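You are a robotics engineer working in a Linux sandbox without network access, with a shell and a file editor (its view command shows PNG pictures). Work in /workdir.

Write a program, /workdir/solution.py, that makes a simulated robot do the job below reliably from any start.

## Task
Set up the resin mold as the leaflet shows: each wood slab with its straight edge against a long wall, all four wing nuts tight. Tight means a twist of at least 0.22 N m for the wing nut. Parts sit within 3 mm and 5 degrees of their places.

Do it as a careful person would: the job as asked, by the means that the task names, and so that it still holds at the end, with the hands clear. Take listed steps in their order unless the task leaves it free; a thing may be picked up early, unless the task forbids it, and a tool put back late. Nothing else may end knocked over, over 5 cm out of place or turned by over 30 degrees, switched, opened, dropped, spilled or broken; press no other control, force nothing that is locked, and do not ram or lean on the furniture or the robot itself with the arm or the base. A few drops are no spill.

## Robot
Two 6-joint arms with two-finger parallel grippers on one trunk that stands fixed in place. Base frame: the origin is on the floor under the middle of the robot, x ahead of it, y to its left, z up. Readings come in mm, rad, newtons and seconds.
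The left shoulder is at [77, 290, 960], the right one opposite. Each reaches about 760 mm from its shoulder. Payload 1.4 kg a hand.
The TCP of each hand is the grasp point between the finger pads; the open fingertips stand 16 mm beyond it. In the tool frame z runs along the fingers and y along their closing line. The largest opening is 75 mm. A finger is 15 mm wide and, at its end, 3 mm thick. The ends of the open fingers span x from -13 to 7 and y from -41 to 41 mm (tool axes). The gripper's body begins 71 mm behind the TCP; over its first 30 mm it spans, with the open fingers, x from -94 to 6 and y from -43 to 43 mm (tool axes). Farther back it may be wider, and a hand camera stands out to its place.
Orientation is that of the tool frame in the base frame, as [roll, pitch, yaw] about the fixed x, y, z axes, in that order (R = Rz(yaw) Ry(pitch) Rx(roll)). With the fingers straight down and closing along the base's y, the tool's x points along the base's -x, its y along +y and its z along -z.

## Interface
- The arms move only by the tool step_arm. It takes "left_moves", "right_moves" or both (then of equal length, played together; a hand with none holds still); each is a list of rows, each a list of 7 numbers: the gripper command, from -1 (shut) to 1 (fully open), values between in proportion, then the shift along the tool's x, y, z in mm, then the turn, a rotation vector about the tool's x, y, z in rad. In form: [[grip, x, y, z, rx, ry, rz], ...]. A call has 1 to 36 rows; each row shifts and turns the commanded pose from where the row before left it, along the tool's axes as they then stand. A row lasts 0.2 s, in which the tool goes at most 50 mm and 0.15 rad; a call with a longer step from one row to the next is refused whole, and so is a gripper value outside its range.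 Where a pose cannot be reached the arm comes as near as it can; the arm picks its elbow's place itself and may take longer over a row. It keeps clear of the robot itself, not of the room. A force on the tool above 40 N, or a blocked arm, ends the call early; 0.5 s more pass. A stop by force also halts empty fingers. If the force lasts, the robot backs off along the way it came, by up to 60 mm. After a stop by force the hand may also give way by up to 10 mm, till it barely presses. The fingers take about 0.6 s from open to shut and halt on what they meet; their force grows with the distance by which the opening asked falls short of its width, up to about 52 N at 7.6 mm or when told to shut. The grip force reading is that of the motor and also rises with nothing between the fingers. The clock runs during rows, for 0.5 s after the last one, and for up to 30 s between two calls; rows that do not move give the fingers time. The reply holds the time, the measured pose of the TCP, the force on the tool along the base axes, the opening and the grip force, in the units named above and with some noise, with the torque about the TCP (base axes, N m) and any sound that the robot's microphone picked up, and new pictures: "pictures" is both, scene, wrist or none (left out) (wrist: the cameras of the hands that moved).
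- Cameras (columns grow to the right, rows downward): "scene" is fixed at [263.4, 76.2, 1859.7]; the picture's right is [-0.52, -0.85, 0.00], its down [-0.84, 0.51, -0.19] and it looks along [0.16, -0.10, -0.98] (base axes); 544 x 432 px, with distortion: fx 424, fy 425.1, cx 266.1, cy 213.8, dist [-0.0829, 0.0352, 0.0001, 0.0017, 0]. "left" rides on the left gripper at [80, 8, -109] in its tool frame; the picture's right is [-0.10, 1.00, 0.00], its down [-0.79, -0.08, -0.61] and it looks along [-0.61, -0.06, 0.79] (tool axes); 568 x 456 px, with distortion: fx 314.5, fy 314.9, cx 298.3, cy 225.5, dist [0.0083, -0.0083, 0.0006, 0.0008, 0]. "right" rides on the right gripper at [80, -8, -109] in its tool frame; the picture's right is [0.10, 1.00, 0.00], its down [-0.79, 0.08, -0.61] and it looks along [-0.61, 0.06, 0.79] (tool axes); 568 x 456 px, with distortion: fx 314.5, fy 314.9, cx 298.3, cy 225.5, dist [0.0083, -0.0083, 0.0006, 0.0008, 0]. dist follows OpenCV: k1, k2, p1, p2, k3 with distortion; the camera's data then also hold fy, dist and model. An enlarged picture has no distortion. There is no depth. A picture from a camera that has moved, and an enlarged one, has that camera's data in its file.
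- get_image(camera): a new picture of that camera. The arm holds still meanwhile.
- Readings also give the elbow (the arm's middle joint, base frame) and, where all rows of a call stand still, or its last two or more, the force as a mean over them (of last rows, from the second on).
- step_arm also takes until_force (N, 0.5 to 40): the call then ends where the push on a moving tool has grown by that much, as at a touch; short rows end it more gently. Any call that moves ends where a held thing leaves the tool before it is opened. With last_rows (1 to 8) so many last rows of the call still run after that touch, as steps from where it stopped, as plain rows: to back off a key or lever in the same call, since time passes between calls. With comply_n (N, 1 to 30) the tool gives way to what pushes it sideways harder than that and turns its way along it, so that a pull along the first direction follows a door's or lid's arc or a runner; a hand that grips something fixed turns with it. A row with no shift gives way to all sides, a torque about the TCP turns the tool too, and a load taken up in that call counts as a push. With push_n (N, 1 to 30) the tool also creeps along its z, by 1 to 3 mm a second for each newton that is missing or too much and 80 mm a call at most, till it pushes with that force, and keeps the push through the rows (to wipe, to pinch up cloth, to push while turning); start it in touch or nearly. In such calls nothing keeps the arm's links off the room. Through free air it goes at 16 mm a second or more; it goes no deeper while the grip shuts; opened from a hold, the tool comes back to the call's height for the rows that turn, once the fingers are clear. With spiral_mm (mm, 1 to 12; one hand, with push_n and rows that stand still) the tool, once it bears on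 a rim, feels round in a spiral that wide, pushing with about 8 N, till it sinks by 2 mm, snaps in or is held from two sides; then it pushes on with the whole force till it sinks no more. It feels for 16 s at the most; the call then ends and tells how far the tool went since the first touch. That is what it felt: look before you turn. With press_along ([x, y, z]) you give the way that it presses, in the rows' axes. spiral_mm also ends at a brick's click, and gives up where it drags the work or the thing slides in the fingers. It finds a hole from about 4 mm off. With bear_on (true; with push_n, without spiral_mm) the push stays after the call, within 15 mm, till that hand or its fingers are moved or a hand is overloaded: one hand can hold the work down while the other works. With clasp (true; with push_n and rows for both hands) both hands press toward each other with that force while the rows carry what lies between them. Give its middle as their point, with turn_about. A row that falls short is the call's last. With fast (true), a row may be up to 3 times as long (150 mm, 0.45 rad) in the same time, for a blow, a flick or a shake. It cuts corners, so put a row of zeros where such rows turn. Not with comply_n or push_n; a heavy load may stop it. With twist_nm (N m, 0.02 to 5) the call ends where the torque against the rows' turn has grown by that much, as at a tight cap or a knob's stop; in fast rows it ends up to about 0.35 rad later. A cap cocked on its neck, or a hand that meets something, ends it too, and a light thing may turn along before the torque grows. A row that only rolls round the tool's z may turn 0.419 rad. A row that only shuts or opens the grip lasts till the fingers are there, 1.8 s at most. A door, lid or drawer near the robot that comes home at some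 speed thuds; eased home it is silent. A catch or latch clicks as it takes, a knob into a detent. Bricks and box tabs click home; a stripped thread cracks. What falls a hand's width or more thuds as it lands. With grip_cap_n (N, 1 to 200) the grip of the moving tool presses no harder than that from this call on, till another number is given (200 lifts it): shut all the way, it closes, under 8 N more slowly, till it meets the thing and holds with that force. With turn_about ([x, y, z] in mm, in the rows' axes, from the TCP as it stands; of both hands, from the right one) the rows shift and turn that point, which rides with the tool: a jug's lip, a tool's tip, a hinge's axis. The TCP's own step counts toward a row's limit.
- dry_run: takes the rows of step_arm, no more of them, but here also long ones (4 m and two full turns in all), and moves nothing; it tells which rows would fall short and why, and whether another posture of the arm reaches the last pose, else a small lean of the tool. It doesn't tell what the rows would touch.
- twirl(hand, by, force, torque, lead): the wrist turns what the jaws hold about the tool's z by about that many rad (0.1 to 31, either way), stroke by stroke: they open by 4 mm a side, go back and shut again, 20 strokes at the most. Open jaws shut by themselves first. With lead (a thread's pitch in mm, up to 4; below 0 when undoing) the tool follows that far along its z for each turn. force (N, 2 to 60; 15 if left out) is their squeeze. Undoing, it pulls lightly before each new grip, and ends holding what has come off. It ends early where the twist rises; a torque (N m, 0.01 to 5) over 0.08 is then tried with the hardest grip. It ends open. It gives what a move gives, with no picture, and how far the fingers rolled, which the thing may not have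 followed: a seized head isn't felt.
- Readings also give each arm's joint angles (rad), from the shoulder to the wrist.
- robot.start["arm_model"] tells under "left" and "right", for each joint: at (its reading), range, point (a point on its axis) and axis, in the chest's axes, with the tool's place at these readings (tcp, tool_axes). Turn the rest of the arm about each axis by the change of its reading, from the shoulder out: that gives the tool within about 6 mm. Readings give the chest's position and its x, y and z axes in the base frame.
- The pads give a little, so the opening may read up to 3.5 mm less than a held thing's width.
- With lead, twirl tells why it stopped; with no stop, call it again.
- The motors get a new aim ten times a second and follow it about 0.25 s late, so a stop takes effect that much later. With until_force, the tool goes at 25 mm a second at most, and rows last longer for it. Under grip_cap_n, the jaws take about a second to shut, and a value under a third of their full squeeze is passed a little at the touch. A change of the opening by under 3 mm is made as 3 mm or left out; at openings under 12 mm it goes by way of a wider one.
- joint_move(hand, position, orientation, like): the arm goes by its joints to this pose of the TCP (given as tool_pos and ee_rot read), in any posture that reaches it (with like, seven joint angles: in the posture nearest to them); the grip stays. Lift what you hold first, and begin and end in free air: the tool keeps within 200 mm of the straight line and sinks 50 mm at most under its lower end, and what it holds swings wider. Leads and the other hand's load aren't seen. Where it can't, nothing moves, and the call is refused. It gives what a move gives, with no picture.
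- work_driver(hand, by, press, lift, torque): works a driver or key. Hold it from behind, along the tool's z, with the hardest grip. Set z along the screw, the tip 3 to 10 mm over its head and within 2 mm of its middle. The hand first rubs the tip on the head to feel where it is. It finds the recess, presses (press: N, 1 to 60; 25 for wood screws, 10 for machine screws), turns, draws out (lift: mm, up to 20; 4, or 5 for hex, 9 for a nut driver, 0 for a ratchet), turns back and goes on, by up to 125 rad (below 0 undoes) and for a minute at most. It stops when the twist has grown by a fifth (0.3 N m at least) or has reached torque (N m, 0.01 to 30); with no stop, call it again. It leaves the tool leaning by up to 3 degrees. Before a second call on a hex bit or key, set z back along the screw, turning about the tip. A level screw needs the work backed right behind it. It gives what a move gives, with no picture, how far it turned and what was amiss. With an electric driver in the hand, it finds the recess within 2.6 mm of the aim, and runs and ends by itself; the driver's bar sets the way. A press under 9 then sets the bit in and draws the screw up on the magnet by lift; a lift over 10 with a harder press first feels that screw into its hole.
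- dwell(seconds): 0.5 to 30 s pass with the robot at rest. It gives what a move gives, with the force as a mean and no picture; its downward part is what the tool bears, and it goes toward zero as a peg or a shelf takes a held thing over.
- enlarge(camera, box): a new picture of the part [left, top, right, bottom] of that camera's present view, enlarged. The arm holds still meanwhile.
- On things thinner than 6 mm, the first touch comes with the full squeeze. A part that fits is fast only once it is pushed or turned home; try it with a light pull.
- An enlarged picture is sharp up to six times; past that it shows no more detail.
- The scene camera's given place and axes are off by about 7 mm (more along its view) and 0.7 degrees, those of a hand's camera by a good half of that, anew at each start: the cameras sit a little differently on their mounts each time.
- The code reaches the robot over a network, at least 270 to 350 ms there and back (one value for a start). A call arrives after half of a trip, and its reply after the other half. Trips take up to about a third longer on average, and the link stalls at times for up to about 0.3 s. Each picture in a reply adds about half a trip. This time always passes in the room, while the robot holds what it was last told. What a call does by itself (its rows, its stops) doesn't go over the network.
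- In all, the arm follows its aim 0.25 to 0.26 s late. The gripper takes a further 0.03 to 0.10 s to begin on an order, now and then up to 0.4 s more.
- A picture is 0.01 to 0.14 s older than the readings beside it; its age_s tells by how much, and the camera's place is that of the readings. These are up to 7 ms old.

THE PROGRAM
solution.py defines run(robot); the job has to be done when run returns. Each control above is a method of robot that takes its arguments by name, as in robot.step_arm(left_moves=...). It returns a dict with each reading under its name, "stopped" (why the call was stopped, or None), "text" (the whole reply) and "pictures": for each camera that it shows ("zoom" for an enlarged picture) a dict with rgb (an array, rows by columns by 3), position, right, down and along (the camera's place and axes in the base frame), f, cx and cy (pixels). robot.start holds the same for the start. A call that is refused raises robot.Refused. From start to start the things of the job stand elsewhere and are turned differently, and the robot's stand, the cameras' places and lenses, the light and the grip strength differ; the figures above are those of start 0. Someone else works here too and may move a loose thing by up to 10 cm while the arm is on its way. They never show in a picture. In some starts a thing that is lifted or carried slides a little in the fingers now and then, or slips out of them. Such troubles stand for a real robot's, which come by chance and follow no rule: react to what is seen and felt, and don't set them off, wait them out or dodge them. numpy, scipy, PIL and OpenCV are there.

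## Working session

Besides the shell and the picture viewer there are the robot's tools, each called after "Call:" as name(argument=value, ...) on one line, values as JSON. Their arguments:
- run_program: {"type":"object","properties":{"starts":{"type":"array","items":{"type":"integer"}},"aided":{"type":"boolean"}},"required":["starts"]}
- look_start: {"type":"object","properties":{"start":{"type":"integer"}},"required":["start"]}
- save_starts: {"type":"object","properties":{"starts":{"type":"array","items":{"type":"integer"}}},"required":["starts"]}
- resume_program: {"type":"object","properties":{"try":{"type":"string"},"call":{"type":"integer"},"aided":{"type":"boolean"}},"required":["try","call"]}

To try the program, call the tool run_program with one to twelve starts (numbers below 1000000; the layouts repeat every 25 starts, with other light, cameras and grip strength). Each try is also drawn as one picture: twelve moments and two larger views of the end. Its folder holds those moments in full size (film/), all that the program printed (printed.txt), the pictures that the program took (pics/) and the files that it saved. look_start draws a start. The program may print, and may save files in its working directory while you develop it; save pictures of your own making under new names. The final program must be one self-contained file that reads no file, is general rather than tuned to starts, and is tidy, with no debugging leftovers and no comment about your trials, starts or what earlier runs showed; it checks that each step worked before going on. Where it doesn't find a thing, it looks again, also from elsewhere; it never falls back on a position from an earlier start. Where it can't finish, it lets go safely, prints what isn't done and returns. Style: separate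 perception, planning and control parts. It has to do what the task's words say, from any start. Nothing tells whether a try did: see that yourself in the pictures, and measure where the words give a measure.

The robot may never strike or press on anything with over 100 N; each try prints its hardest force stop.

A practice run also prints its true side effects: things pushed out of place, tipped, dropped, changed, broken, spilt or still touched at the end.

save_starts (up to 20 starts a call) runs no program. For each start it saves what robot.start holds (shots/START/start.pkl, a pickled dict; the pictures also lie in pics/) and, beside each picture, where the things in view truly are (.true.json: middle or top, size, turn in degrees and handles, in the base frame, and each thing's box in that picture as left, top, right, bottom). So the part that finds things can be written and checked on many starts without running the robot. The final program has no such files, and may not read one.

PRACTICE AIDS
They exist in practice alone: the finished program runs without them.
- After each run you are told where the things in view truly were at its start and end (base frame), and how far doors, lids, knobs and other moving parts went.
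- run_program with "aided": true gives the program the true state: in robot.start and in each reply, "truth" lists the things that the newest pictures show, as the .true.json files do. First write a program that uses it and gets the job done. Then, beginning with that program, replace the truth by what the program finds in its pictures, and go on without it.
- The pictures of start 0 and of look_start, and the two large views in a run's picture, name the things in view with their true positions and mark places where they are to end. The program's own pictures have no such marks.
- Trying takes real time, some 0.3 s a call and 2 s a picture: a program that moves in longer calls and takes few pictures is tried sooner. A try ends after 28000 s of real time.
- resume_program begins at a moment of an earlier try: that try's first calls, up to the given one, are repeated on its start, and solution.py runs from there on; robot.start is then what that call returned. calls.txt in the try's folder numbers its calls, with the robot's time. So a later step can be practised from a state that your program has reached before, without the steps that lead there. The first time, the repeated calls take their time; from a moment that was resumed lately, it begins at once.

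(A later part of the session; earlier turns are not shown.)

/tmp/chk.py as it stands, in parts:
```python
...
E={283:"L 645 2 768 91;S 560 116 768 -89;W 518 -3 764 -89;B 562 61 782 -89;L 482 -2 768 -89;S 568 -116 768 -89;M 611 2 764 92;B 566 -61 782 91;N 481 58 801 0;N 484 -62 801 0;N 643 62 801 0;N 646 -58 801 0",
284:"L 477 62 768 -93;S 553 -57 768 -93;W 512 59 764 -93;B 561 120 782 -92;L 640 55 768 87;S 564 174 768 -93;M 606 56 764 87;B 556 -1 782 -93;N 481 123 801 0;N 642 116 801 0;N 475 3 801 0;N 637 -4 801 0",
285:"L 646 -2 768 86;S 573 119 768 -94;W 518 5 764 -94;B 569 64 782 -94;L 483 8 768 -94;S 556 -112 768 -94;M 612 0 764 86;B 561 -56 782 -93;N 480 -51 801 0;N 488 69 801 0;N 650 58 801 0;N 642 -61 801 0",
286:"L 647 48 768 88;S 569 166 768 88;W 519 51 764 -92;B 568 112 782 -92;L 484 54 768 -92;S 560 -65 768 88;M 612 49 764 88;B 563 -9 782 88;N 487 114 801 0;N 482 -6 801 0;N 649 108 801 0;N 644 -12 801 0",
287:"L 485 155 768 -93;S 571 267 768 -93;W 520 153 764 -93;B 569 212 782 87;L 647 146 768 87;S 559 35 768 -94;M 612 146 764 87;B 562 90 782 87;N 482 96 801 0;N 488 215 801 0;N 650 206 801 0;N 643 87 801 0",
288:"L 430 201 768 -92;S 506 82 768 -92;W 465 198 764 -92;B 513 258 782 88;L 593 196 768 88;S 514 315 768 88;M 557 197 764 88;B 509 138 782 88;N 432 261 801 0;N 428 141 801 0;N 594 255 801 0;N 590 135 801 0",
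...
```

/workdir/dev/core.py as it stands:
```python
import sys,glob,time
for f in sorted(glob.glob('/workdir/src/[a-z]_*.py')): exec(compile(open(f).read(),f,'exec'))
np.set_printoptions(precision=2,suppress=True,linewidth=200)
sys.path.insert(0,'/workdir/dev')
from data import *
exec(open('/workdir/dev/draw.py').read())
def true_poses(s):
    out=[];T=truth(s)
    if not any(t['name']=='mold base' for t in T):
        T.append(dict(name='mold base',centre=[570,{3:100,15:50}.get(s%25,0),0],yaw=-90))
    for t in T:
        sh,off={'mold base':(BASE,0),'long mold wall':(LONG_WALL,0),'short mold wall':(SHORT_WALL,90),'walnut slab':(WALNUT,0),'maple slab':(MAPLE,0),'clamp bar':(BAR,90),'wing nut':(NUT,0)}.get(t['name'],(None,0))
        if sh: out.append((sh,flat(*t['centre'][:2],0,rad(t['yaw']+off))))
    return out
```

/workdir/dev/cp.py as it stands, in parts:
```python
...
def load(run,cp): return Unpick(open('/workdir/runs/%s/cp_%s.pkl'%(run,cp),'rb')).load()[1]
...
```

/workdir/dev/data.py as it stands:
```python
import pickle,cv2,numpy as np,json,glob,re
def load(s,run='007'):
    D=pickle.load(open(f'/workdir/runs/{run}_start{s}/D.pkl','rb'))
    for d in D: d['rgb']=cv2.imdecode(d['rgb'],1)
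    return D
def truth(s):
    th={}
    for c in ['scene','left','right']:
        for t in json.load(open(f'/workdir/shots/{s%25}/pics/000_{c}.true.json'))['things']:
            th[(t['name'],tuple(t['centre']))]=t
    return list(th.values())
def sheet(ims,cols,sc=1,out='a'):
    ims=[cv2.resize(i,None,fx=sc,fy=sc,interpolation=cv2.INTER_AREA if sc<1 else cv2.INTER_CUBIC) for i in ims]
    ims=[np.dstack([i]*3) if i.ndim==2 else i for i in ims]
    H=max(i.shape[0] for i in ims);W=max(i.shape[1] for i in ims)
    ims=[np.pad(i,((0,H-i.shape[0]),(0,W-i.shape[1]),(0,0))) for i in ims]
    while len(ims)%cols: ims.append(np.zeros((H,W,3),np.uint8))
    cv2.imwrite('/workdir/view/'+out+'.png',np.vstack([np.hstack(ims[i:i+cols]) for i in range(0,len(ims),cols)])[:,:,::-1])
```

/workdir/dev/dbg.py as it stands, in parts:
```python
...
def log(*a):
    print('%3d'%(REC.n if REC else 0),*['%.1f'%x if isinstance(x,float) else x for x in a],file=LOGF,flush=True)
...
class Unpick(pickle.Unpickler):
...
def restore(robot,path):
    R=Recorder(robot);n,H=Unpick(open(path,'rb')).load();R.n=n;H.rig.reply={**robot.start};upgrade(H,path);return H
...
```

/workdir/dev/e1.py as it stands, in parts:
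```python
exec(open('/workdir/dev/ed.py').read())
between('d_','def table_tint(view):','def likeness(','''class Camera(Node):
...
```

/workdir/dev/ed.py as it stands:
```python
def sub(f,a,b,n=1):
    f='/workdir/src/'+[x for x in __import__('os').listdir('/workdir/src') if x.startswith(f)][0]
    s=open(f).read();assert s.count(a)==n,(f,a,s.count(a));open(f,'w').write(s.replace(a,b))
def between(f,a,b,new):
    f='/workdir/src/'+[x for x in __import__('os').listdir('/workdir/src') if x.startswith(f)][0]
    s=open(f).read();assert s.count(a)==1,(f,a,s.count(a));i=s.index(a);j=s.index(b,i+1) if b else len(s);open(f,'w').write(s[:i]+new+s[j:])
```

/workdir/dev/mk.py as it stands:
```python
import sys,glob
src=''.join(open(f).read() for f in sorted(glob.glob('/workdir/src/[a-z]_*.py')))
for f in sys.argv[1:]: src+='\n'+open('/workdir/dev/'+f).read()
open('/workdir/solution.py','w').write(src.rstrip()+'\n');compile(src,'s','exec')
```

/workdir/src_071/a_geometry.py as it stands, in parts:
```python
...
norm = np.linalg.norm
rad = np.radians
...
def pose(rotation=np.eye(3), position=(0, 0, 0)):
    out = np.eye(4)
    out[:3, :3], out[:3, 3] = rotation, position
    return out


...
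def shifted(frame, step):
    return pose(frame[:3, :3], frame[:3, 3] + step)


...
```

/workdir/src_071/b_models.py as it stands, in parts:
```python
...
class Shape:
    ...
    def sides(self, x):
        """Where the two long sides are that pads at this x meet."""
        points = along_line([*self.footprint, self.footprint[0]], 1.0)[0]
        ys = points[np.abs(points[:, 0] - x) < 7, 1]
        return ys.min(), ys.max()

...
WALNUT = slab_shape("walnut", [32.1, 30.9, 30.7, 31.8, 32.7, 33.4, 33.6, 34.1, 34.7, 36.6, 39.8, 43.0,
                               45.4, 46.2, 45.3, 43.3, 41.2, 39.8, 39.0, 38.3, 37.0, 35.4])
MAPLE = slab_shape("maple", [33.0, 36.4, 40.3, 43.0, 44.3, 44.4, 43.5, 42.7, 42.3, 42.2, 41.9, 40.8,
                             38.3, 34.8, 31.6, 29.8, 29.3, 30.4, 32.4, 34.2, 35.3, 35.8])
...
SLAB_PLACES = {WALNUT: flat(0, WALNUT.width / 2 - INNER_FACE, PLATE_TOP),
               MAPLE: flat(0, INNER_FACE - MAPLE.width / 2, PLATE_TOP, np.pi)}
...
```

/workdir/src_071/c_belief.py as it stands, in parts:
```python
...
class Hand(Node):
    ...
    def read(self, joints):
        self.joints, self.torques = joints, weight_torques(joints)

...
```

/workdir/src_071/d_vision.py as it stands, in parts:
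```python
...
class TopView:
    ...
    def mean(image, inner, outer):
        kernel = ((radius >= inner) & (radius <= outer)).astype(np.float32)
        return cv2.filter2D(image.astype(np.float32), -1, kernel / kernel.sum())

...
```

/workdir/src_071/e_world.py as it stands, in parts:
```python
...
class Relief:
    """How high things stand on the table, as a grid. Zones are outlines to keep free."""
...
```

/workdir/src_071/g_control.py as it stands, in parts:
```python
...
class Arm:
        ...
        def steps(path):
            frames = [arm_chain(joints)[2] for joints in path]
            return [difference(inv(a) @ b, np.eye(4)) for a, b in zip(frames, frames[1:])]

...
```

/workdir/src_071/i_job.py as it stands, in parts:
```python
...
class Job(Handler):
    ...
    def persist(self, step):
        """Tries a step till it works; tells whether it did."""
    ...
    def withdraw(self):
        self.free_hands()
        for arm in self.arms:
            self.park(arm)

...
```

View /workdir/runs/071_start287/film.png

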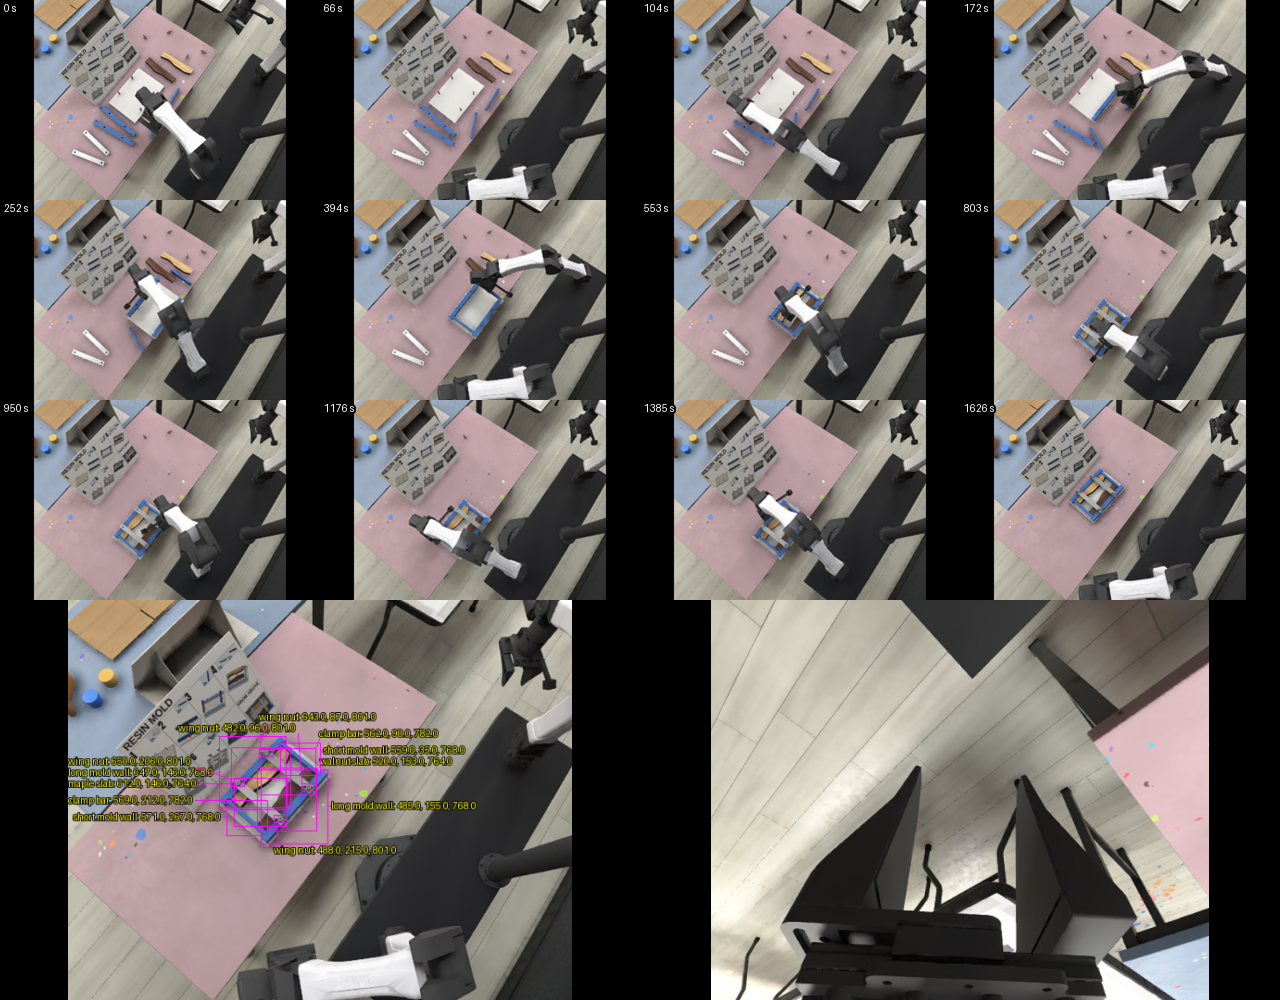

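```bash
cd /workdir; cat >> /tmp/chk.py <<'EOF'
print()
out={'W':[],'M':[],'S':[],'L':[]}
for s,t in E.items():
    P=[(p[0],np.array(p[1:].split(),float)) for p in t.split(';')]
    N=np.array([v[:2] for k,v in P if k=='N']);c=N.mean(0);d=N-c;nom=np.sign(d)*[81,60]
    a=np.arctan2((nom[:,0]*d[:,1]-nom[:,1]*d[:,0]).sum(),(nom*d).sum());R=np.array([[np.cos(a),np.sin(a)],[-np.sin(a),np.cos(a)]])
    for k,v in P:
        if k in out: out[k].append(R@(v[:2]-c))
np.set_printoptions(precision=1,suppress=True,linewidth=200)
for k in out: print(k,'\n',np.array(out[k]).T)
EOF
python /tmp/chk.py | tail -13; python - <<'EOF'
import json,glob
f=sorted(glob.glob('/workdir/shots/*/pics/*scene*.true.json'))[0];d=json.load(open(f))
for x in (d if isinstance(d,list) else d.get('things',d)):
    if 'slab' in str(x) or 'wall' in str(x): print(x)
EOF
grep -h "nudged\|mounted .* slab" runs/069_*/log.txt | cut -c1-90 | head -50
```

```text
W 
 [[-45.6 -46.7 -47.  -46.5 -45.8 -46.  -46.9 -46.4 -46.5 -46.4 -47.  -46.6]
 [ -1.9  -2.6  -1.8  -1.8  -0.5  -1.6  -2.6  -2.5  -1.8  -2.5  -1.8  -2.4]]
M 
 [[47.5 47.4 47.1 46.5 46.5 46.  47.  46.7 47.7 46.6 47.2 46.6]
 [ 0.8 -1.4 -0.7 -0.2 -2.4  0.6  0.6 -2.  -1.1 -0.5 -2.2  0.9]]
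S 
 [[  -0.6    1.6   -0.6    0.2    0.4   -1.4   -0.9   -1.    -1.2   -0.3   -0.9   -1.2    0.7   -1.7   -0.3   -1.7   -0.5    0.5   -1.4   -0.5    0.3   -0.2   -0.8   -0.2]
 [ 116.1 -116.1 -116.6  114.6  115.5 -116.1  115.  -116.1  116.1 -116.2 -116.1  117.   115.7 -116.7  115.4 -117.   115.2 -116.2  115.5 -116.6  114.7 -116.7  115.9 -116.3]]
L 
 [[ 81.5 -81.5 -81.8  81.4  81.2 -82.1  81.6 -81.6 -80.8  81.4 -81.1  82.  -82.1  81.1 -81.6  81.7 -81.6  81.7 -81.5  81.6 -82.1  81.1  81.6 -81.6]
 [ -0.    0.   -1.1  -0.9  -0.4  -1.1   0.2  -0.2  -0.5  -0.5   0.1   0.9  -0.2  -0.8  -0.5  -1.   -0.9  -0.1  -1.   -1.   -0.6  -0.5   0.4   0.1]]
{'name': 'long mold wall', 'centre': [564.0, 175.0, 753.0], 'size': [264.0, 22.0, 26.0], 'yaw': 1.0, 'tilt': 0, 'foot_top_z': [740.0, 766.0], 'box': [147, 171, 192, 240]}
{'name': 'short mold wall', 'centre': [365.0, 108.0, 753.0], 'size': [12.0, 149.0, 26.0], 'yaw': 4.0, 'tilt': 0, 'foot_top_z': [740.0, 766.0], 'box': [235, 247, 259, 265]}
{'name': 'walnut slab', 'centre': [578.0, -194.0, 749.0], 'size': [217.0, 48.0, 18.0], 'yaw': -5.0, 'tilt': 0, 'foot_top_z': [740.0, 758.0], 'box': [267, 105, 303, 163]}
{'name': 'long mold wall', 'centre': [618.0, 266.0, 753.0], 'size': [264.0, 22.0, 26.0], 'yaw': 1.0, 'tilt': 0, 'foot_top_z': [740.0, 766.0], 'box': [108, 172, 165, 260]}
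{'name': 'short mold wall', 'centre': [414.0, -144.0, 753.0], 'size': [12.0, 149.0, 26.0], 'yaw': -11.0, 'tilt': 0, 'foot_top_z': [740.0, 766.0], 'box': [279, 202, 300, 213]}
{'name': 'maple slab', 'centre': [502.0, -312.0, 749.0], 'size': [217.0, 47.0, 18.0], 'yaw': -2.0, 'tilt': 0, 'foot_top_z': [740.0, 758.0], 'box': [314, 107, 352, 159]}
180   mounted walnut slab [ 1.4 -3.5  0.  -0.  -0.  -0.5] 203.5 1.0 0
187   nudged [ 0.3 -0.4  0.   0.   0.   0.1] 63.7 1.0
206   mounted maple slab [-0.1  1.1  0.  -0.  -0.   0. ] 168.3 1.0 0
214   nudged [-0.8  0.   0.   0.  -0.   0.3] 75.3 1.0
159   mounted walnut slab [ 1.3 -1.8 -0.   0.  -0.   0.3] 218.0 1.0 0
165   nudged [ 1.7 -0.2 -0.   0.   0.  -0. ] 75.2 1.0
178   mounted maple slab [-0.   1.9  0.   0.   0.   0.2] 191.3 1.0 0
184   nudged [ 0.2 -0.3  0.   0.  -0.  -0. ] 78.5 1.0
148   mounted walnut slab [ 0.6 -2.4 -0.   0.  -0.   0.1] 210.2 1.0 0
156   nudged [ 1.8 -0.1 -0.  -0.   0.   0. ] 74.1 1.0
170   mounted maple slab [0.1 1.2 0.  0.  0.  0.1] 172.9 1.0 0
176   nudged [ 0.3 -0.3  0.   0.  -0.   0. ] 81.8 1.0
158   mounted walnut slab [ 2.1 -2.8  0.   0.  -0.  -0.3] 227.0 1.0 0
164   nudged [ 2.2  0.1 -0.   0.   0.   0.2] 75.4 1.0
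176   mounted maple slab [-0.7  0.7  0.   0.   0.  -0.5] 187.3 1.0 0
182   nudged [-0.2 -0.4  0.   0.  -0.   0.1] 121.1 1.0
154   mounted walnut slab [-0.2 -0.9  0.   0.  -0.   0.3] 220.5 1.0 0
160   nudged [ 1.1 -0.1 -0.   0.   0.  -0.1] 79.1 1.0
172   mounted maple slab [ 1.6  0.3  0.   0.   0.  -0.2] 172.8 1.0 0
178   nudged [ 0.2  0.1  0.   0.  -0.  -0.3] 87.5 1.0
137   mounted walnut slab [-0.6 -0.4  0.  -0.  -0.   0.2] 167.0 1.0 0
145   nudged [ 0.2 -0.6  0.   0.   0.   0.3] 68.5 1.0
173   mounted maple slab [ 2.3  0.3  0.  -0.  -0.  -0.1] 181.9 1.0 0
179   nudged [ 1.2  0.  -0.   0.   0.  -0.1] 71.8 1.0
144   mounted walnut slab [-0.4 -1.2  0.  -0.  -0.   0. ] 183.4 1.0 0
150   nudged [-0.2 -0.   0.   0.  -0.   0.1] 70.2 1.0
170   mounted maple slab [1.6 1.7 0.  0.  0.  0.5] 152.9 1.0 0
178   nudged [ 1.8  0.3 -0.  -0.   0.   0.3] 74.1 1.0
144   mounted walnut slab [-1.1 -1.7  0.  -0.  -0.   0.2] 168.7 1.0 0
152   nudged [ 0.6 -0.1  0.   0.   0.  -0. ] 69.3 1.0
166   mounted maple slab [ 1.3  0.2  0.   0.   0.  -0.3] 148.9 1.0 0
173   nudged [ 1.6  0.2 -0.  -0.   0.   0.2] 75.0 1.0
158   mounted walnut slab [-1.7 -0.7  0.  -0.   0.  -0.1] 220.1 1.0 0
164   nudged [ 1.4  0.   0.   0.   0.  -0. ] 75.1 1.0
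179   mounted maple slab [ 0.6 -0.7  0.   0.   0.   0.2] 187.7 1.0 0
185   nudged [ 0.2 -0.2  0.   0.  -0.  -0.1] 78.7 1.0
123   mounted walnut slab [-1.3 -3.5 -0.   0.   0.  -0.6] 165.2 1.0 0
131   nudged [ 0.6 -0.4  0.   0.   0.   0.1] 68.7 1.0
145   mounted maple slab [ 0.5 -0.2  0.   0.  -0.  -0.2] 151.1 1.0 0
153   nudged [-1.4 -0.3  0.   0.  -0.   0. ] 74.0 1.0
158   mounted walnut slab [ 2.2 -1.3  0.  -0.  -0.  -0.4] 203.2 1.0 0
165   nudged [ 2.  -0.  -0.   0.  -0.   0.1] 77.6 1.0
177   mounted maple slab [-0.1  0.3  0.   0.   0.  -0.6] 172.9 1.0 0
185   nudged [-1.6 -0.3  0.   0.  -0.  -0.1] 76.0 1.0
149   mounted walnut slab [-0.   0.4  0.  -0.  -0.  -0.3] 224.2 1.0 0
156   nudged [ 1.2 -0.2 -0.   0.   0.   0.1] 73.5 1.0
169   mounted maple slab [ 0.4  1.4  0.  -0.  -0.  -0.2] 208.3 1.0 0
175   nudged [ 0.3 -0.3  0.   0.  -0.   0.1] 78.9 1.0
```

```bash
cd /workdir; grep -n "def plan_nudge" -A26 src/f_planning.py; grep -h -B6 "nudged" runs/069_*/log.txt | grep " nudge \| lower " | cut -c1-70 | paste - - | head -24; grep -n "checkpoint 0[5-9]" runs/069_start27[2459]/log.txt; grep -h "STEP [5-9]" runs/069_start272/log.txt
```

```text
322:def plan_nudge(world, arms, slab, x):
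323-    """An arm, and the poses between which its shut fingers push a slab toward its wall at this x of the slab."""
324-    relief, options = Relief(world), []
325-    for arm, turn, lean, room in itertools.product(arms, (0, np.pi), rad([-22, -11, 0, 10, 20, 28, 35]), (12, 9)):
326-        rotation = rot_z(turn) @ rot_y(-lean) @ DOWN
327-        tips = box((-7, 6), [0], [FINGERTIP]) @ rotation.T
328-        edge = slab.shape.sides(x)[1]
329-        local = pose(rotation, (x - 10 * rotation[0, 2], edge + room, 4 - tips[:, 2].min()))
330-        start, end = slab.pose @ local, world.base.pose @ SLAB_PLACES[slab.shape] @ shifted(local, [0, 3 - room, 0])
331-        cost = strain(arm.hand, start) + strain(arm.hand, end) + (lean / rad(25)) ** 2 - room / 10 + 0.5 * arm.parked
332-        if cost < np.inf and relief.clearance(apply(start, hand_points(0)), 2) > 1:
333-            options.append((cost, (arm, start, end)))
334-    return cheapest(options)
335-
336-
337-def plan_strokes(hand, stud):
338-    """The strain of half turns round a stud, and the tool's yaw against the stud's axes in their middle."""
339-    def worst(yaw):
340-        return max(strain(hand, stud @ flat(0, 0, z, yaw + turn) @ pose(DOWN))
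341-                   for z in (18, 42) for turn in np.linspace(-np.pi / 2, np.pi / 2 + 0.2, 5))
342-
343-    ahead = yaw_of(inv(stud) @ hanging(hand, stud[:3, 3]) @ pose(DOWN))
344-    return min((worst(ahead + rad(roll)) + abs(roll + 5) / 200, ahead + rad(roll)) for roll in (-15, -5, 5))
345-
346-
347-def surround(shape, frame, margin):
348-    """The corners of a rectangle on the table round a part at this pose."""
184   lower [ 2.1 -0.6 -0.6 -0.1 -0.4 -0.1]	185   nudge [-1.3 -2.8  2.1 -0.1 -0.  -0.2]
211   lower [ 1.7 -0.6 -0.3 -0.3 -0.  -0. ]	212   nudge [-1.6  1.2 -4.6 -0.1  1.   0.4]
162   lower [-1.2 -0.2 -1.4 -0.1  0.1  0. ]	163   nudge [ 2.1  0.6  1.3  0.1 -0.9 -0.1]
181   lower [-0.5 -0.3 -0.1  0.1  0.   0. ]	182   nudge [-2.6 -1.4 -4.9 -0.1  0.7 -0.1]
153   lower [-0.3 -0.1 -0.2  0.   0.1 -0. ]	154   nudge [ 2.   0.4  1.7  0.  -1.   0.2]
173   lower [-0.6 -0.9 -1.  -0.2  0.1 -0.2]	174   nudge [-3.  -1.4 -5.3  0.2  0.9  0.1]
161   lower [ 0.4 -1.7 -0.7 -0.1  0.  -0. ]	162   nudge [ 1.8 -0.9  2.1 -0.1 -0.6 -0.2]
179   lower [ 0.9  1.1  0.5  0.2 -0.2  0.2]	180   nudge [-2.6  0.3 -3.9 -0.1  0.8  0.3]
157   lower [-0.6  0.8 -1.1 -0.2  0.3  0.2]	158   nudge [ 1.   1.5  1.9 -0.1 -0.7  0.1]
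175   lower [-0.8 -1.2 -0.8 -0.2  0.3 -0.1]	176   nudge [-3.  -1.3 -5.7  0.1  1.  -0.1]
142   lower [-1.8  1.4 -1.8  0.3  0.5  0.1]	143   nudge [-0.5 -0.1 -0.8  0.3 -0.1 -0.8]
176   lower [-0.2  0.6 -1.3  0.1 -0.   0.1]	177   nudge [-1.5  1.7 -4.9 -0.2  0.5  0.7]
147   lower [ 0.5  0.9 -0.5  0.   0.2  0. ]	148   nudge [-1.3 -1.8  1.   0.2  0.1 -0.7]
175   lower [ 0.1  0.6  0.4 -0.2  0.  -0.2]	176   nudge [-1.9  1.2 -5.6  0.   0.5  0.4]
149   lower [ 1.2 -1.3  0.  -0.2 -0.3 -0. ]	150   nudge [-0.9  0.1 -0.8  0.4  0.2 -0.4]
170   lower [-0.6 -1.   0.3  0.   0.   0.1]	171   nudge [-1.7 -0.4 -4.4 -0.3  0.8  0.5]
161   lower [ 0.8 -0.5 -1.9  0.2 -0.1 -0.1]	162   nudge [ 1.8  1.1  1.1  0.2 -0.8  0.2]
182   lower [-0.1 -1.4  0.5  0.1 -0.   0.1]	183   nudge [-2.9 -1.7 -4.7  0.4  0.5  0.1]
128   lower [ 1.1 -0.7  0.1 -0.1 -0.2  0.1]	129   nudge [-0.5 -2.3 -0.2 -0.1  0.1 -0.6]
150   lower [-1.  -0.4 -1.2  0.1  0.1 -0. ]	151   nudge [-2.3  2.2 -5.8 -0.5  0.7  0.4]
162   lower [ 0.3 -1.  -0.5 -0.2  0.1  0.1]	163   nudge [ 1.2 -1.9  1.4 -0.6 -0.4 -0.4]
182   lower [ 1.3  0.3 -0.4 -0.1 -0.1 -0.1]	183   nudge [-2.1  1.9 -5.7 -0.3  0.9  0.5]
153   lower [ 0.9  1.1 -1.8  0.4 -0.2  0.2]	154   nudge [ 1.2  0.3  1.1  0.2 -0.2 -0.1]
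172   lower [-0.3 -0.9 -2.2 -0.  -0.  -0. ]	173   nudge [-2.7 -0.1 -5.6 -0.   0.6  0.1]
runs/069_start272/log.txt:190:133 checkpoint 05
runs/069_start272/log.txt:222:159 checkpoint 06
runs/069_start272/log.txt:230:165 checkpoint 07
runs/069_start272/log.txt:248:178 checkpoint 08
runs/069_start272/log.txt:256:184 checkpoint 09
runs/069_start274/log.txt:173:134 checkpoint 05
runs/069_start274/log.txt:199:158 checkpoint 06
runs/069_start274/log.txt:207:164 checkpoint 07
runs/069_start274/log.txt:223:176 checkpoint 08
runs/069_start274/log.txt:231:182 checkpoint 09
runs/069_start275/log.txt:179:129 checkpoint 05
runs/069_start275/log.txt:207:154 checkpoint 06
runs/069_start275/log.txt:215:160 checkpoint 07
runs/069_start275/log.txt:231:172 checkpoint 08
runs/069_start275/log.txt:239:178 checkpoint 09
runs/069_start279/log.txt:177:132 checkpoint 05
runs/069_start279/log.txt:203:158 checkpoint 06
runs/069_start279/log.txt:211:164 checkpoint 07
runs/069_start279/log.txt:233:179 checkpoint 08
runs/069_start279/log.txt:241:185 checkpoint 09
133 STEP 5 the walnut slab
159 STEP 6 the walnut slab against its wall
165 STEP 7 the maple slab
178 STEP 8 the maple slab against its wall
184 STEP 9 a clamp bar
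```

```bash
cd /workdir; python - <<'EOF'
exec(open('/workdir/dev/ed.py').read())
sub('f', '''    relief, options = Relief(world), []
    for arm, turn, lean, room in itertools.product(arms, (0, np.pi), rad([-22, -11, 0, 10, 20, 28, 35]), (12, 9)):
''', '''    relief, options, place = Relief(world), [], world.base.pose @ SLAB_PLACES[slab.shape]
    left, edge, right = (slab.shape.sides(x + step)[1] for step in (-4, 0, 4))  # a slant drives the slab lengthwise
    for arm, turn, lean, room in itertools.product(arms, (0, np.pi), rad([-22, -11, 0, 10, 20, 28, 35]), (12, 9)):
''')
sub('f', '''        edge = slab.shape.sides(x)[1]
        local = pose(rotation, (x - 10''', '''        local = pose(rotation, (x - 10''')
sub('f', '''world.base.pose @ SLAB_PLACES[slab.shape] @ shifted(local, [0, 3 - room, 0])''', '''place @ shifted(local, [left - right, 3 - room, 0])''')
EOF
cat > dev/x21.py <<'EOF'
def run(robot):
    import glob
    for p in sorted(glob.glob('/workdir/runs/069_*/cp_06.pkl')):
        H=Unpick(open(p,'rb')).load()[1]
        if all(norm(np.subtract(H.rig.reply[k],robot.start[k]))<0.6 for k in ('left_tool_pos','right_tool_pos')): break
    else: print('no checkpoint');return
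    J=restore(robot,p);steps=list(J.steps())
    for i in range(6,9):
        log('STEP',i)
        if not J.persist(steps[i][1]): print('failed',i,J.trouble);break
    J.withdraw()
EOF
python dev/mk.py dbg.py x21.py; grep "checkpoint 06" runs/069_*/log.txt; python - <<'EOF'
exec(open('/workdir/dev/core.py').read())
for s in (WALNUT,MAPLE): print([round(s.sides(x-4)[1]-s.sides(x+4)[1],1) for x in (-40,0,40)])
EOF
grep -n "class Pick" -A14 dev/dbg.py
```

```text
runs/069_start270/log.txt:180 checkpoint 06
runs/069_start272/log.txt:159 checkpoint 06
runs/069_start273/log.txt:148 checkpoint 06
runs/069_start274/log.txt:158 checkpoint 06
runs/069_start275/log.txt:154 checkpoint 06
runs/069_start276/log.txt:137 checkpoint 06
runs/069_start277/log.txt:144 checkpoint 06
runs/069_start278/log.txt:144 checkpoint 06
runs/069_start279/log.txt:158 checkpoint 06
runs/069_start280/log.txt:123 checkpoint 06
runs/069_start281/log.txt:158 checkpoint 06
runs/069_start282/log.txt:149 checkpoint 06
[np.float64(-0.5), np.float64(-1.9), np.float64(0.9)]
[np.float64(0.6), np.float64(0.4), np.float64(2.5)]
34:class Pick(pickle.Pickler):
35-    def persistent_id(s,o):
36-        if isinstance(o,Recorder): return 'REC'
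37-        if isinstance(o,type) and globals().get(o.__name__) is o: return o.__name__
38-        if isinstance(o,Shape):
39-            k=[k for k,v in globals().items() if v is o.kind][0]
40-            return k if o is o.kind else 'LYING[%s][%d]'%(k,LYING[o.kind].index(o))
41-class Unpick(pickle.Unpickler):
42-    def persistent_load(s,k): return eval(k,globals())
43-def checkpoint(H,name):
44-    Pick(open('cp_%s.pkl'%name,'wb')).dump((REC.n,H));log('checkpoint',name)
45-def restore(robot,path):
46-    R=Recorder(robot);n,H=Unpick(open(path,'rb')).load();R.n=n;H.rig.reply={**robot.start};upgrade(H,path);return H
47-def upgrade(H,path):
48-    if not hasattr(H.rig.scene_camera,'hue'):
```

Call:
resume_program(try="069_start272", call=159)

```text
start 272: the program ran to its end; ended at 518 s after 29 calls; force stops 0; side effects: none; picture: runs/072_start272/film.png
truly, at the start (base frame, mm): long mold wall middle [567.0, 195.0, 753.0], turned 0.0 degrees; short mold wall middle [388.0, 139.0, 753.0], turned 1.0 degrees; walnut slab middle [521.0, -207.0, 749.0], turned -1.0 degrees; clamp bar middle [589.0, 340.0, 749.0], turned 77.0 degrees; long mold wall middle [562.0, 261.0, 753.0], turned 0.0 degrees; short mold wall middle [365.0, -91.0, 753.0], turned -5.0 degrees; maple slab middle [477.0, -293.0, 749.0], turned -9.0 degrees; clamp bar middle [452.0, 451.0, 749.0], turned 63.0 degrees; wing nut middle [428.0, -426.0, 750.0], turned -165.0 degrees; wing nut middle [483.0, -383.0, 750.0], turned -91.0 degrees; wing nut middle [597.0, -378.0, 750.0], turned 138.0 degrees; wing nut middle [638.0, -423.0, 750.0], turned -176.0 degrees
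truly, at the end (base frame, mm): long mold wall middle [503.0, -6.0, 768.0], turned 89.0 degrees; short mold wall middle [423.0, 111.0, 768.0], turned -91.0 degrees; walnut slab middle [374.0, -6.0, 764.0], turned -91.0 degrees; clamp bar middle [589.0, 340.0, 749.0], turned 77.0 degrees; long mold wall middle [339.0, -4.0, 768.0], turned -91.0 degrees; short mold wall middle [419.0, -121.0, 768.0], turned -91.0 degrees; maple slab middle [468.0, -4.0, 764.0], turned 89.0 degrees; clamp bar middle [452.0, 451.0, 749.0], turned 63.0 degrees; wing nut middle [428.0, -426.0, 750.0], turned -165.0 degrees; wing nut middle [483.0, -383.0, 750.0], turned -91.0 degrees; wing nut middle [597.0, -378.0, 750.0], turned 138.0 degrees; wing nut middle [638.0, -423.0, 750.0], turned -176.0 degrees
```

Call:
resume_program(try="069_start273", call=148)

```text
start 273: the program ran to its end; ended at 495 s after 33 calls; force stops 0; side effects: none; picture: runs/073_start273/film.png
truly, at the start (base frame, mm): long mold wall middle [515.0, 197.0, 753.0], turned -179.0 degrees; short mold wall middle [413.0, 70.0, 753.0], turned 157.0 degrees; walnut slab middle [565.0, -207.0, 749.0], turned 6.0 degrees; clamp bar middle [465.0, 298.0, 749.0], turned 91.0 degrees; long mold wall middle [555.0, 255.0, 753.0], turned 1.0 degrees; short mold wall middle [380.0, -139.0, 753.0], turned -14.0 degrees; maple slab middle [646.0, -288.0, 749.0], turned -1.0 degrees; clamp bar middle [542.0, 448.0, 749.0], turned -176.0 degrees; wing nut middle [557.0, -414.0, 750.0], turned -62.0 degrees; wing nut middle [459.0, -459.0, 750.0], turned 119.0 degrees; wing nut middle [615.0, -439.0, 750.0], turned -92.0 degrees; wing nut middle [695.0, -421.0, 750.0], turned -161.0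 degrees; mold base middle [570.0, 0.0, 772.0], turned -90.0 degrees
truly, at the end (base frame, mm): long mold wall middle [500.0, -2.0, 768.0], turned 89.0 degrees; short mold wall middle [421.0, 116.0, 768.0], turned 89.0 degrees; walnut slab middle [372.0, -2.0, 764.0], turned -91.0 degrees; clamp bar middle [465.0, 298.0, 749.0], turned 91.0 degrees; long mold wall middle [337.0, 0.0, 768.0], turned -91.0 degrees; short mold wall middle [416.0, -117.0, 768.0], turned -91.0 degrees; maple slab middle [466.0, -1.0, 764.0], turned 89.0 degrees; clamp bar middle [542.0, 448.0, 749.0], turned -176.0 degrees; wing nut middle [557.0, -414.0, 750.0], turned -62.0 degrees; wing nut middle [459.0, -459.0, 750.0], turned 119.0 degrees; wing nut middle [615.0, -439.0, 750.0], turned -92.0 degrees; wing nut middle [695.0, -421.0, 750.0], turned -161.0 degrees
```

Call:
resume_program(try="069_start274", call=158)

```text
start 274: the program ran to its end; ended at 519 s after 30 calls; force stops 0; side effects: none; picture: runs/074_start274/film.png
truly, at the start (base frame, mm): long mold wall middle [555.0, 195.0, 753.0], turned -1.0 degrees; short mold wall middle [436.0, 74.0, 753.0], turned -173.0 degrees; walnut slab middle [542.0, -201.0, 749.0], turned 2.0 degrees; clamp bar middle [378.0, 274.0, 749.0], turned 171.0 degrees; long mold wall middle [553.0, 273.0, 753.0], turned -12.0 degrees; short mold wall middle [391.0, -100.0, 753.0], turned -16.0 degrees; maple slab middle [605.0, -287.0, 749.0], turned 7.0 degrees; clamp bar middle [572.0, 417.0, 749.0], turned -151.0 degrees; wing nut middle [457.0, -288.0, 750.0], turned 144.0 degrees; wing nut middle [444.0, -398.0, 750.0], turned 110.0 degrees; wing nut middle [576.0, -435.0, 750.0], turned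 -47.0 degrees; wing nut middle [752.0, -279.0, 750.0], turned -164.0 degrees; mold base middle [570.0, 0.0, 772.0], turned -90.0 degrees
truly, at the end (base frame, mm): long mold wall middle [503.0, -3.0, 768.0], turned 89.0 degrees; short mold wall middle [423.0, 115.0, 768.0], turned 89.0 degrees; walnut slab middle [374.0, -2.0, 764.0], turned -91.0 degrees; clamp bar middle [378.0, 274.0, 749.0], turned 171.0 degrees; long mold wall middle [339.0, 0.0, 768.0], turned -91.0 degrees; short mold wall middle [418.0, -118.0, 768.0], turned -91.0 degrees; maple slab middle [468.0, -2.0, 764.0], turned 89.0 degrees; clamp bar middle [572.0, 417.0, 749.0], turned -151.0 degrees; wing nut middle [457.0, -288.0, 750.0], turned 144.0 degrees; wing nut middle [444.0, -398.0, 750.0], turned 110.0 degrees; wing nut middle [576.0, -435.0, 750.0], turned -47.0 degrees; wing nut middle [752.0, -279.0, 750.0], turned -164.0 degrees
```

Call:
resume_program(try="069_start279", call=158)

```text
start 279: the program ran to its end; ended at 524 s after 34 calls; force stops 0; side effects: none; picture: runs/075_start279/film.png
truly, at the start (base frame, mm): long mold wall middle [518.0, 209.0, 753.0], turned 0.0 degrees; short mold wall middle [398.0, 74.0, 753.0], turned 4.0 degrees; walnut slab middle [546.0, -195.0, 749.0], turned 0.0 degrees; clamp bar middle [484.0, 349.0, 749.0], turned 79.0 degrees; long mold wall middle [529.0, 269.0, 753.0], turned 1.0 degrees; short mold wall middle [387.0, -128.0, 753.0], turned 0.0 degrees; maple slab middle [635.0, -285.0, 749.0], turned -4.0 degrees; clamp bar middle [521.0, 470.0, 749.0], turned -78.0 degrees; wing nut middle [446.0, -365.0, 750.0], turned 39.0 degrees; wing nut middle [535.0, -408.0, 750.0], turned -127.0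 degrees; wing nut middle [564.0, -478.0, 750.0], turned 42.0 degrees; wing nut middle [721.0, -404.0, 750.0], turned 26.0 degrees; mold base middle [570.0, 0.0, 772.0], turned -90.0 degrees
truly, at the end (base frame, mm): long mold wall middle [503.0, -4.0, 768.0], turned 89.0 degrees; short mold wall middle [423.0, 113.0, 768.0], turned 89.0 degrees; walnut slab middle [375.0, -2.0, 764.0], turned -91.0 degrees; clamp bar middle [484.0, 349.0, 749.0], turned 79.0 degrees; long mold wall middle [340.0, -2.0, 768.0], turned -91.0 degrees; short mold wall middle [420.0, -119.0, 768.0], turned -91.0 degrees; maple slab middle [469.0, -3.0, 764.0], turned 89.0 degrees; clamp bar middle [521.0, 470.0, 749.0], turned -78.0 degrees; wing nut middle [446.0, -365.0, 750.0], turned 39.0 degrees; wing nut middle [535.0, -408.0, 750.0], turned -127.0 degrees; wing nut middle [564.0, -478.0, 750.0], turned 42.0 degrees; wing nut middle [721.0, -404.0, 750.0], turned 26.0 degrees
```

Call:
resume_program(try="069_start281", call=158)

```text
start 281: the program ran to its end; ended at 538 s after 31 calls; force stops 0; side effects: none; picture: runs/076_start281/film.png
truly, at the start (base frame, mm): long mold wall middle [527.0, 261.0, 753.0], turned -1.0 degrees; short mold wall middle [391.0, 107.0, 753.0], turned -174.0 degrees; walnut slab middle [522.0, -150.0, 749.0], turned -10.0 degrees; clamp bar middle [592.0, 370.0, 749.0], turned -89.0 degrees; long mold wall middle [550.0, 303.0, 753.0], turned -1.0 degrees; short mold wall middle [374.0, -79.0, 753.0], turned -1.0 degrees; maple slab middle [530.0, -250.0, 749.0], turned 0.0 degrees; clamp bar middle [558.0, 471.0, 749.0], turned -73.0 degrees; wing nut middle [466.0, -378.0, 750.0], turned -70.0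 degrees; wing nut middle [407.0, -344.0, 750.0], turned 148.0 degrees; wing nut middle [590.0, -316.0, 750.0], turned 22.0 degrees; wing nut middle [636.0, -413.0, 750.0], turned -176.0 degrees; mold base middle [570.0, 50.0, 772.0], turned -90.0 degrees
truly, at the end (base frame, mm): long mold wall middle [501.0, 54.0, 768.0], turned 92.0 degrees; short mold wall middle [417.0, 168.0, 768.0], turned -88.0 degrees; walnut slab middle [373.0, 49.0, 764.0], turned -88.0 degrees; clamp bar middle [592.0, 370.0, 749.0], turned -89.0 degrees; long mold wall middle [338.0, 49.0, 768.0], turned -88.0 degrees; short mold wall middle [423.0, -65.0, 768.0], turned -88.0 degrees; maple slab middle [467.0, 53.0, 764.0], turned 92.0 degrees; clamp bar middle [558.0, 471.0, 749.0], turned -73.0 degrees; wing nut middle [466.0, -378.0, 750.0], turned -70.0 degrees; wing nut middle [407.0, -344.0, 750.0], turned 148.0 degrees; wing nut middle [590.0, -316.0, 750.0], turned 22.0 degrees; wing nut middle [636.0, -413.0, 750.0], turned -176.0 degrees
```

```bash
cd /workdir; for d in $(ls -d runs/07[2-9]*); do echo $d; grep -h "nudge\|mounted .* slab\|MISHAP" $d/log.txt | cut -c1-90; done
```

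```text
runs/072_start272
163   nudge [ 2.3  0.3  1.7 -0.1 -1.  -0.2]
165   nudged [ 1.9 -0.2 -0.   0.   0.  -0.1] 74.1 1.0
177   mounted maple slab [ 2.4  3.4  0.  -0.   0.  -0. ] 185.3 1.0 0
182   nudge [-2.6 -0.  -4.8  0.2  0.5  0. ]
184   nudged [ 1.4 -0.2  0.   0.  -0.  -0.1] 80.2 1.0
runs/073_start273
152   nudge [ 1.4  0.4  2.1  0.1 -0.9  0.3]
154   nudged [ 1.9 -0.1 -0.  -0.   0.  -0.1] 73.8 1.0
169   mounted maple slab [0.3 1.9 0.  0.  0.  0.6] 171.6 1.0 0
175   nudge [-3.  -2.2 -6.  -0.3  0.9  0.1]
177   nudged [ 0.3 -0.3  0.   0.   0.   0. ] 83.3 1.0
runs/074_start274
162   nudge [ 2.3 -2.4  0.4 -0.3 -0.9  0.1]
164   nudged [ 2.   0.  -0.  -0.   0.   0.3] 75.7 1.0
176   mounted maple slab [-0.4  2.6  0.   0.   0.   0.2] 187.1 1.0 0
182   nudge [-2.9 -0.9 -7.2 -0.4  0.9 -0.1]
184   nudged [ 0.5 -0.5  0.   0.  -0.   0.1] 80.1 1.0
runs/075_start279
162   nudge [ 1.8  2.2  1.9  0.1 -0.6  0.4]
164   nudged [ 0.2  0.1  0.   0.  -0.  -0.2] 74.2 1.0
180   mounted maple slab [ 0.3  3.2  0.  -0.   0.   0.2] 187.2 1.0 0
186   nudge [-3.3 -1.4 -5.8 -0.2  0.8 -0. ]
188   nudged [ 0.3 -0.1  0.   0.  -0.  -0.1] 78.7 1.0
runs/076_start281
163   nudge [ 1.7 -2.8  2.  -0.4 -0.9 -0.3]
165   nudged [ 1.7 -0.  -0.   0.  -0.   0.2] 77.1 1.0
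178   mounted maple slab [ 1.4 -1.7  0.   0.  -0.  -0.2] 162.4 1.0 0
183   nudge [-2.   1.  -3.8 -0.5  0.6  0.6]
185   nudged [-0.1 -0.2 -0.   0.  -0.  -0.1] 75.5 1.0
```

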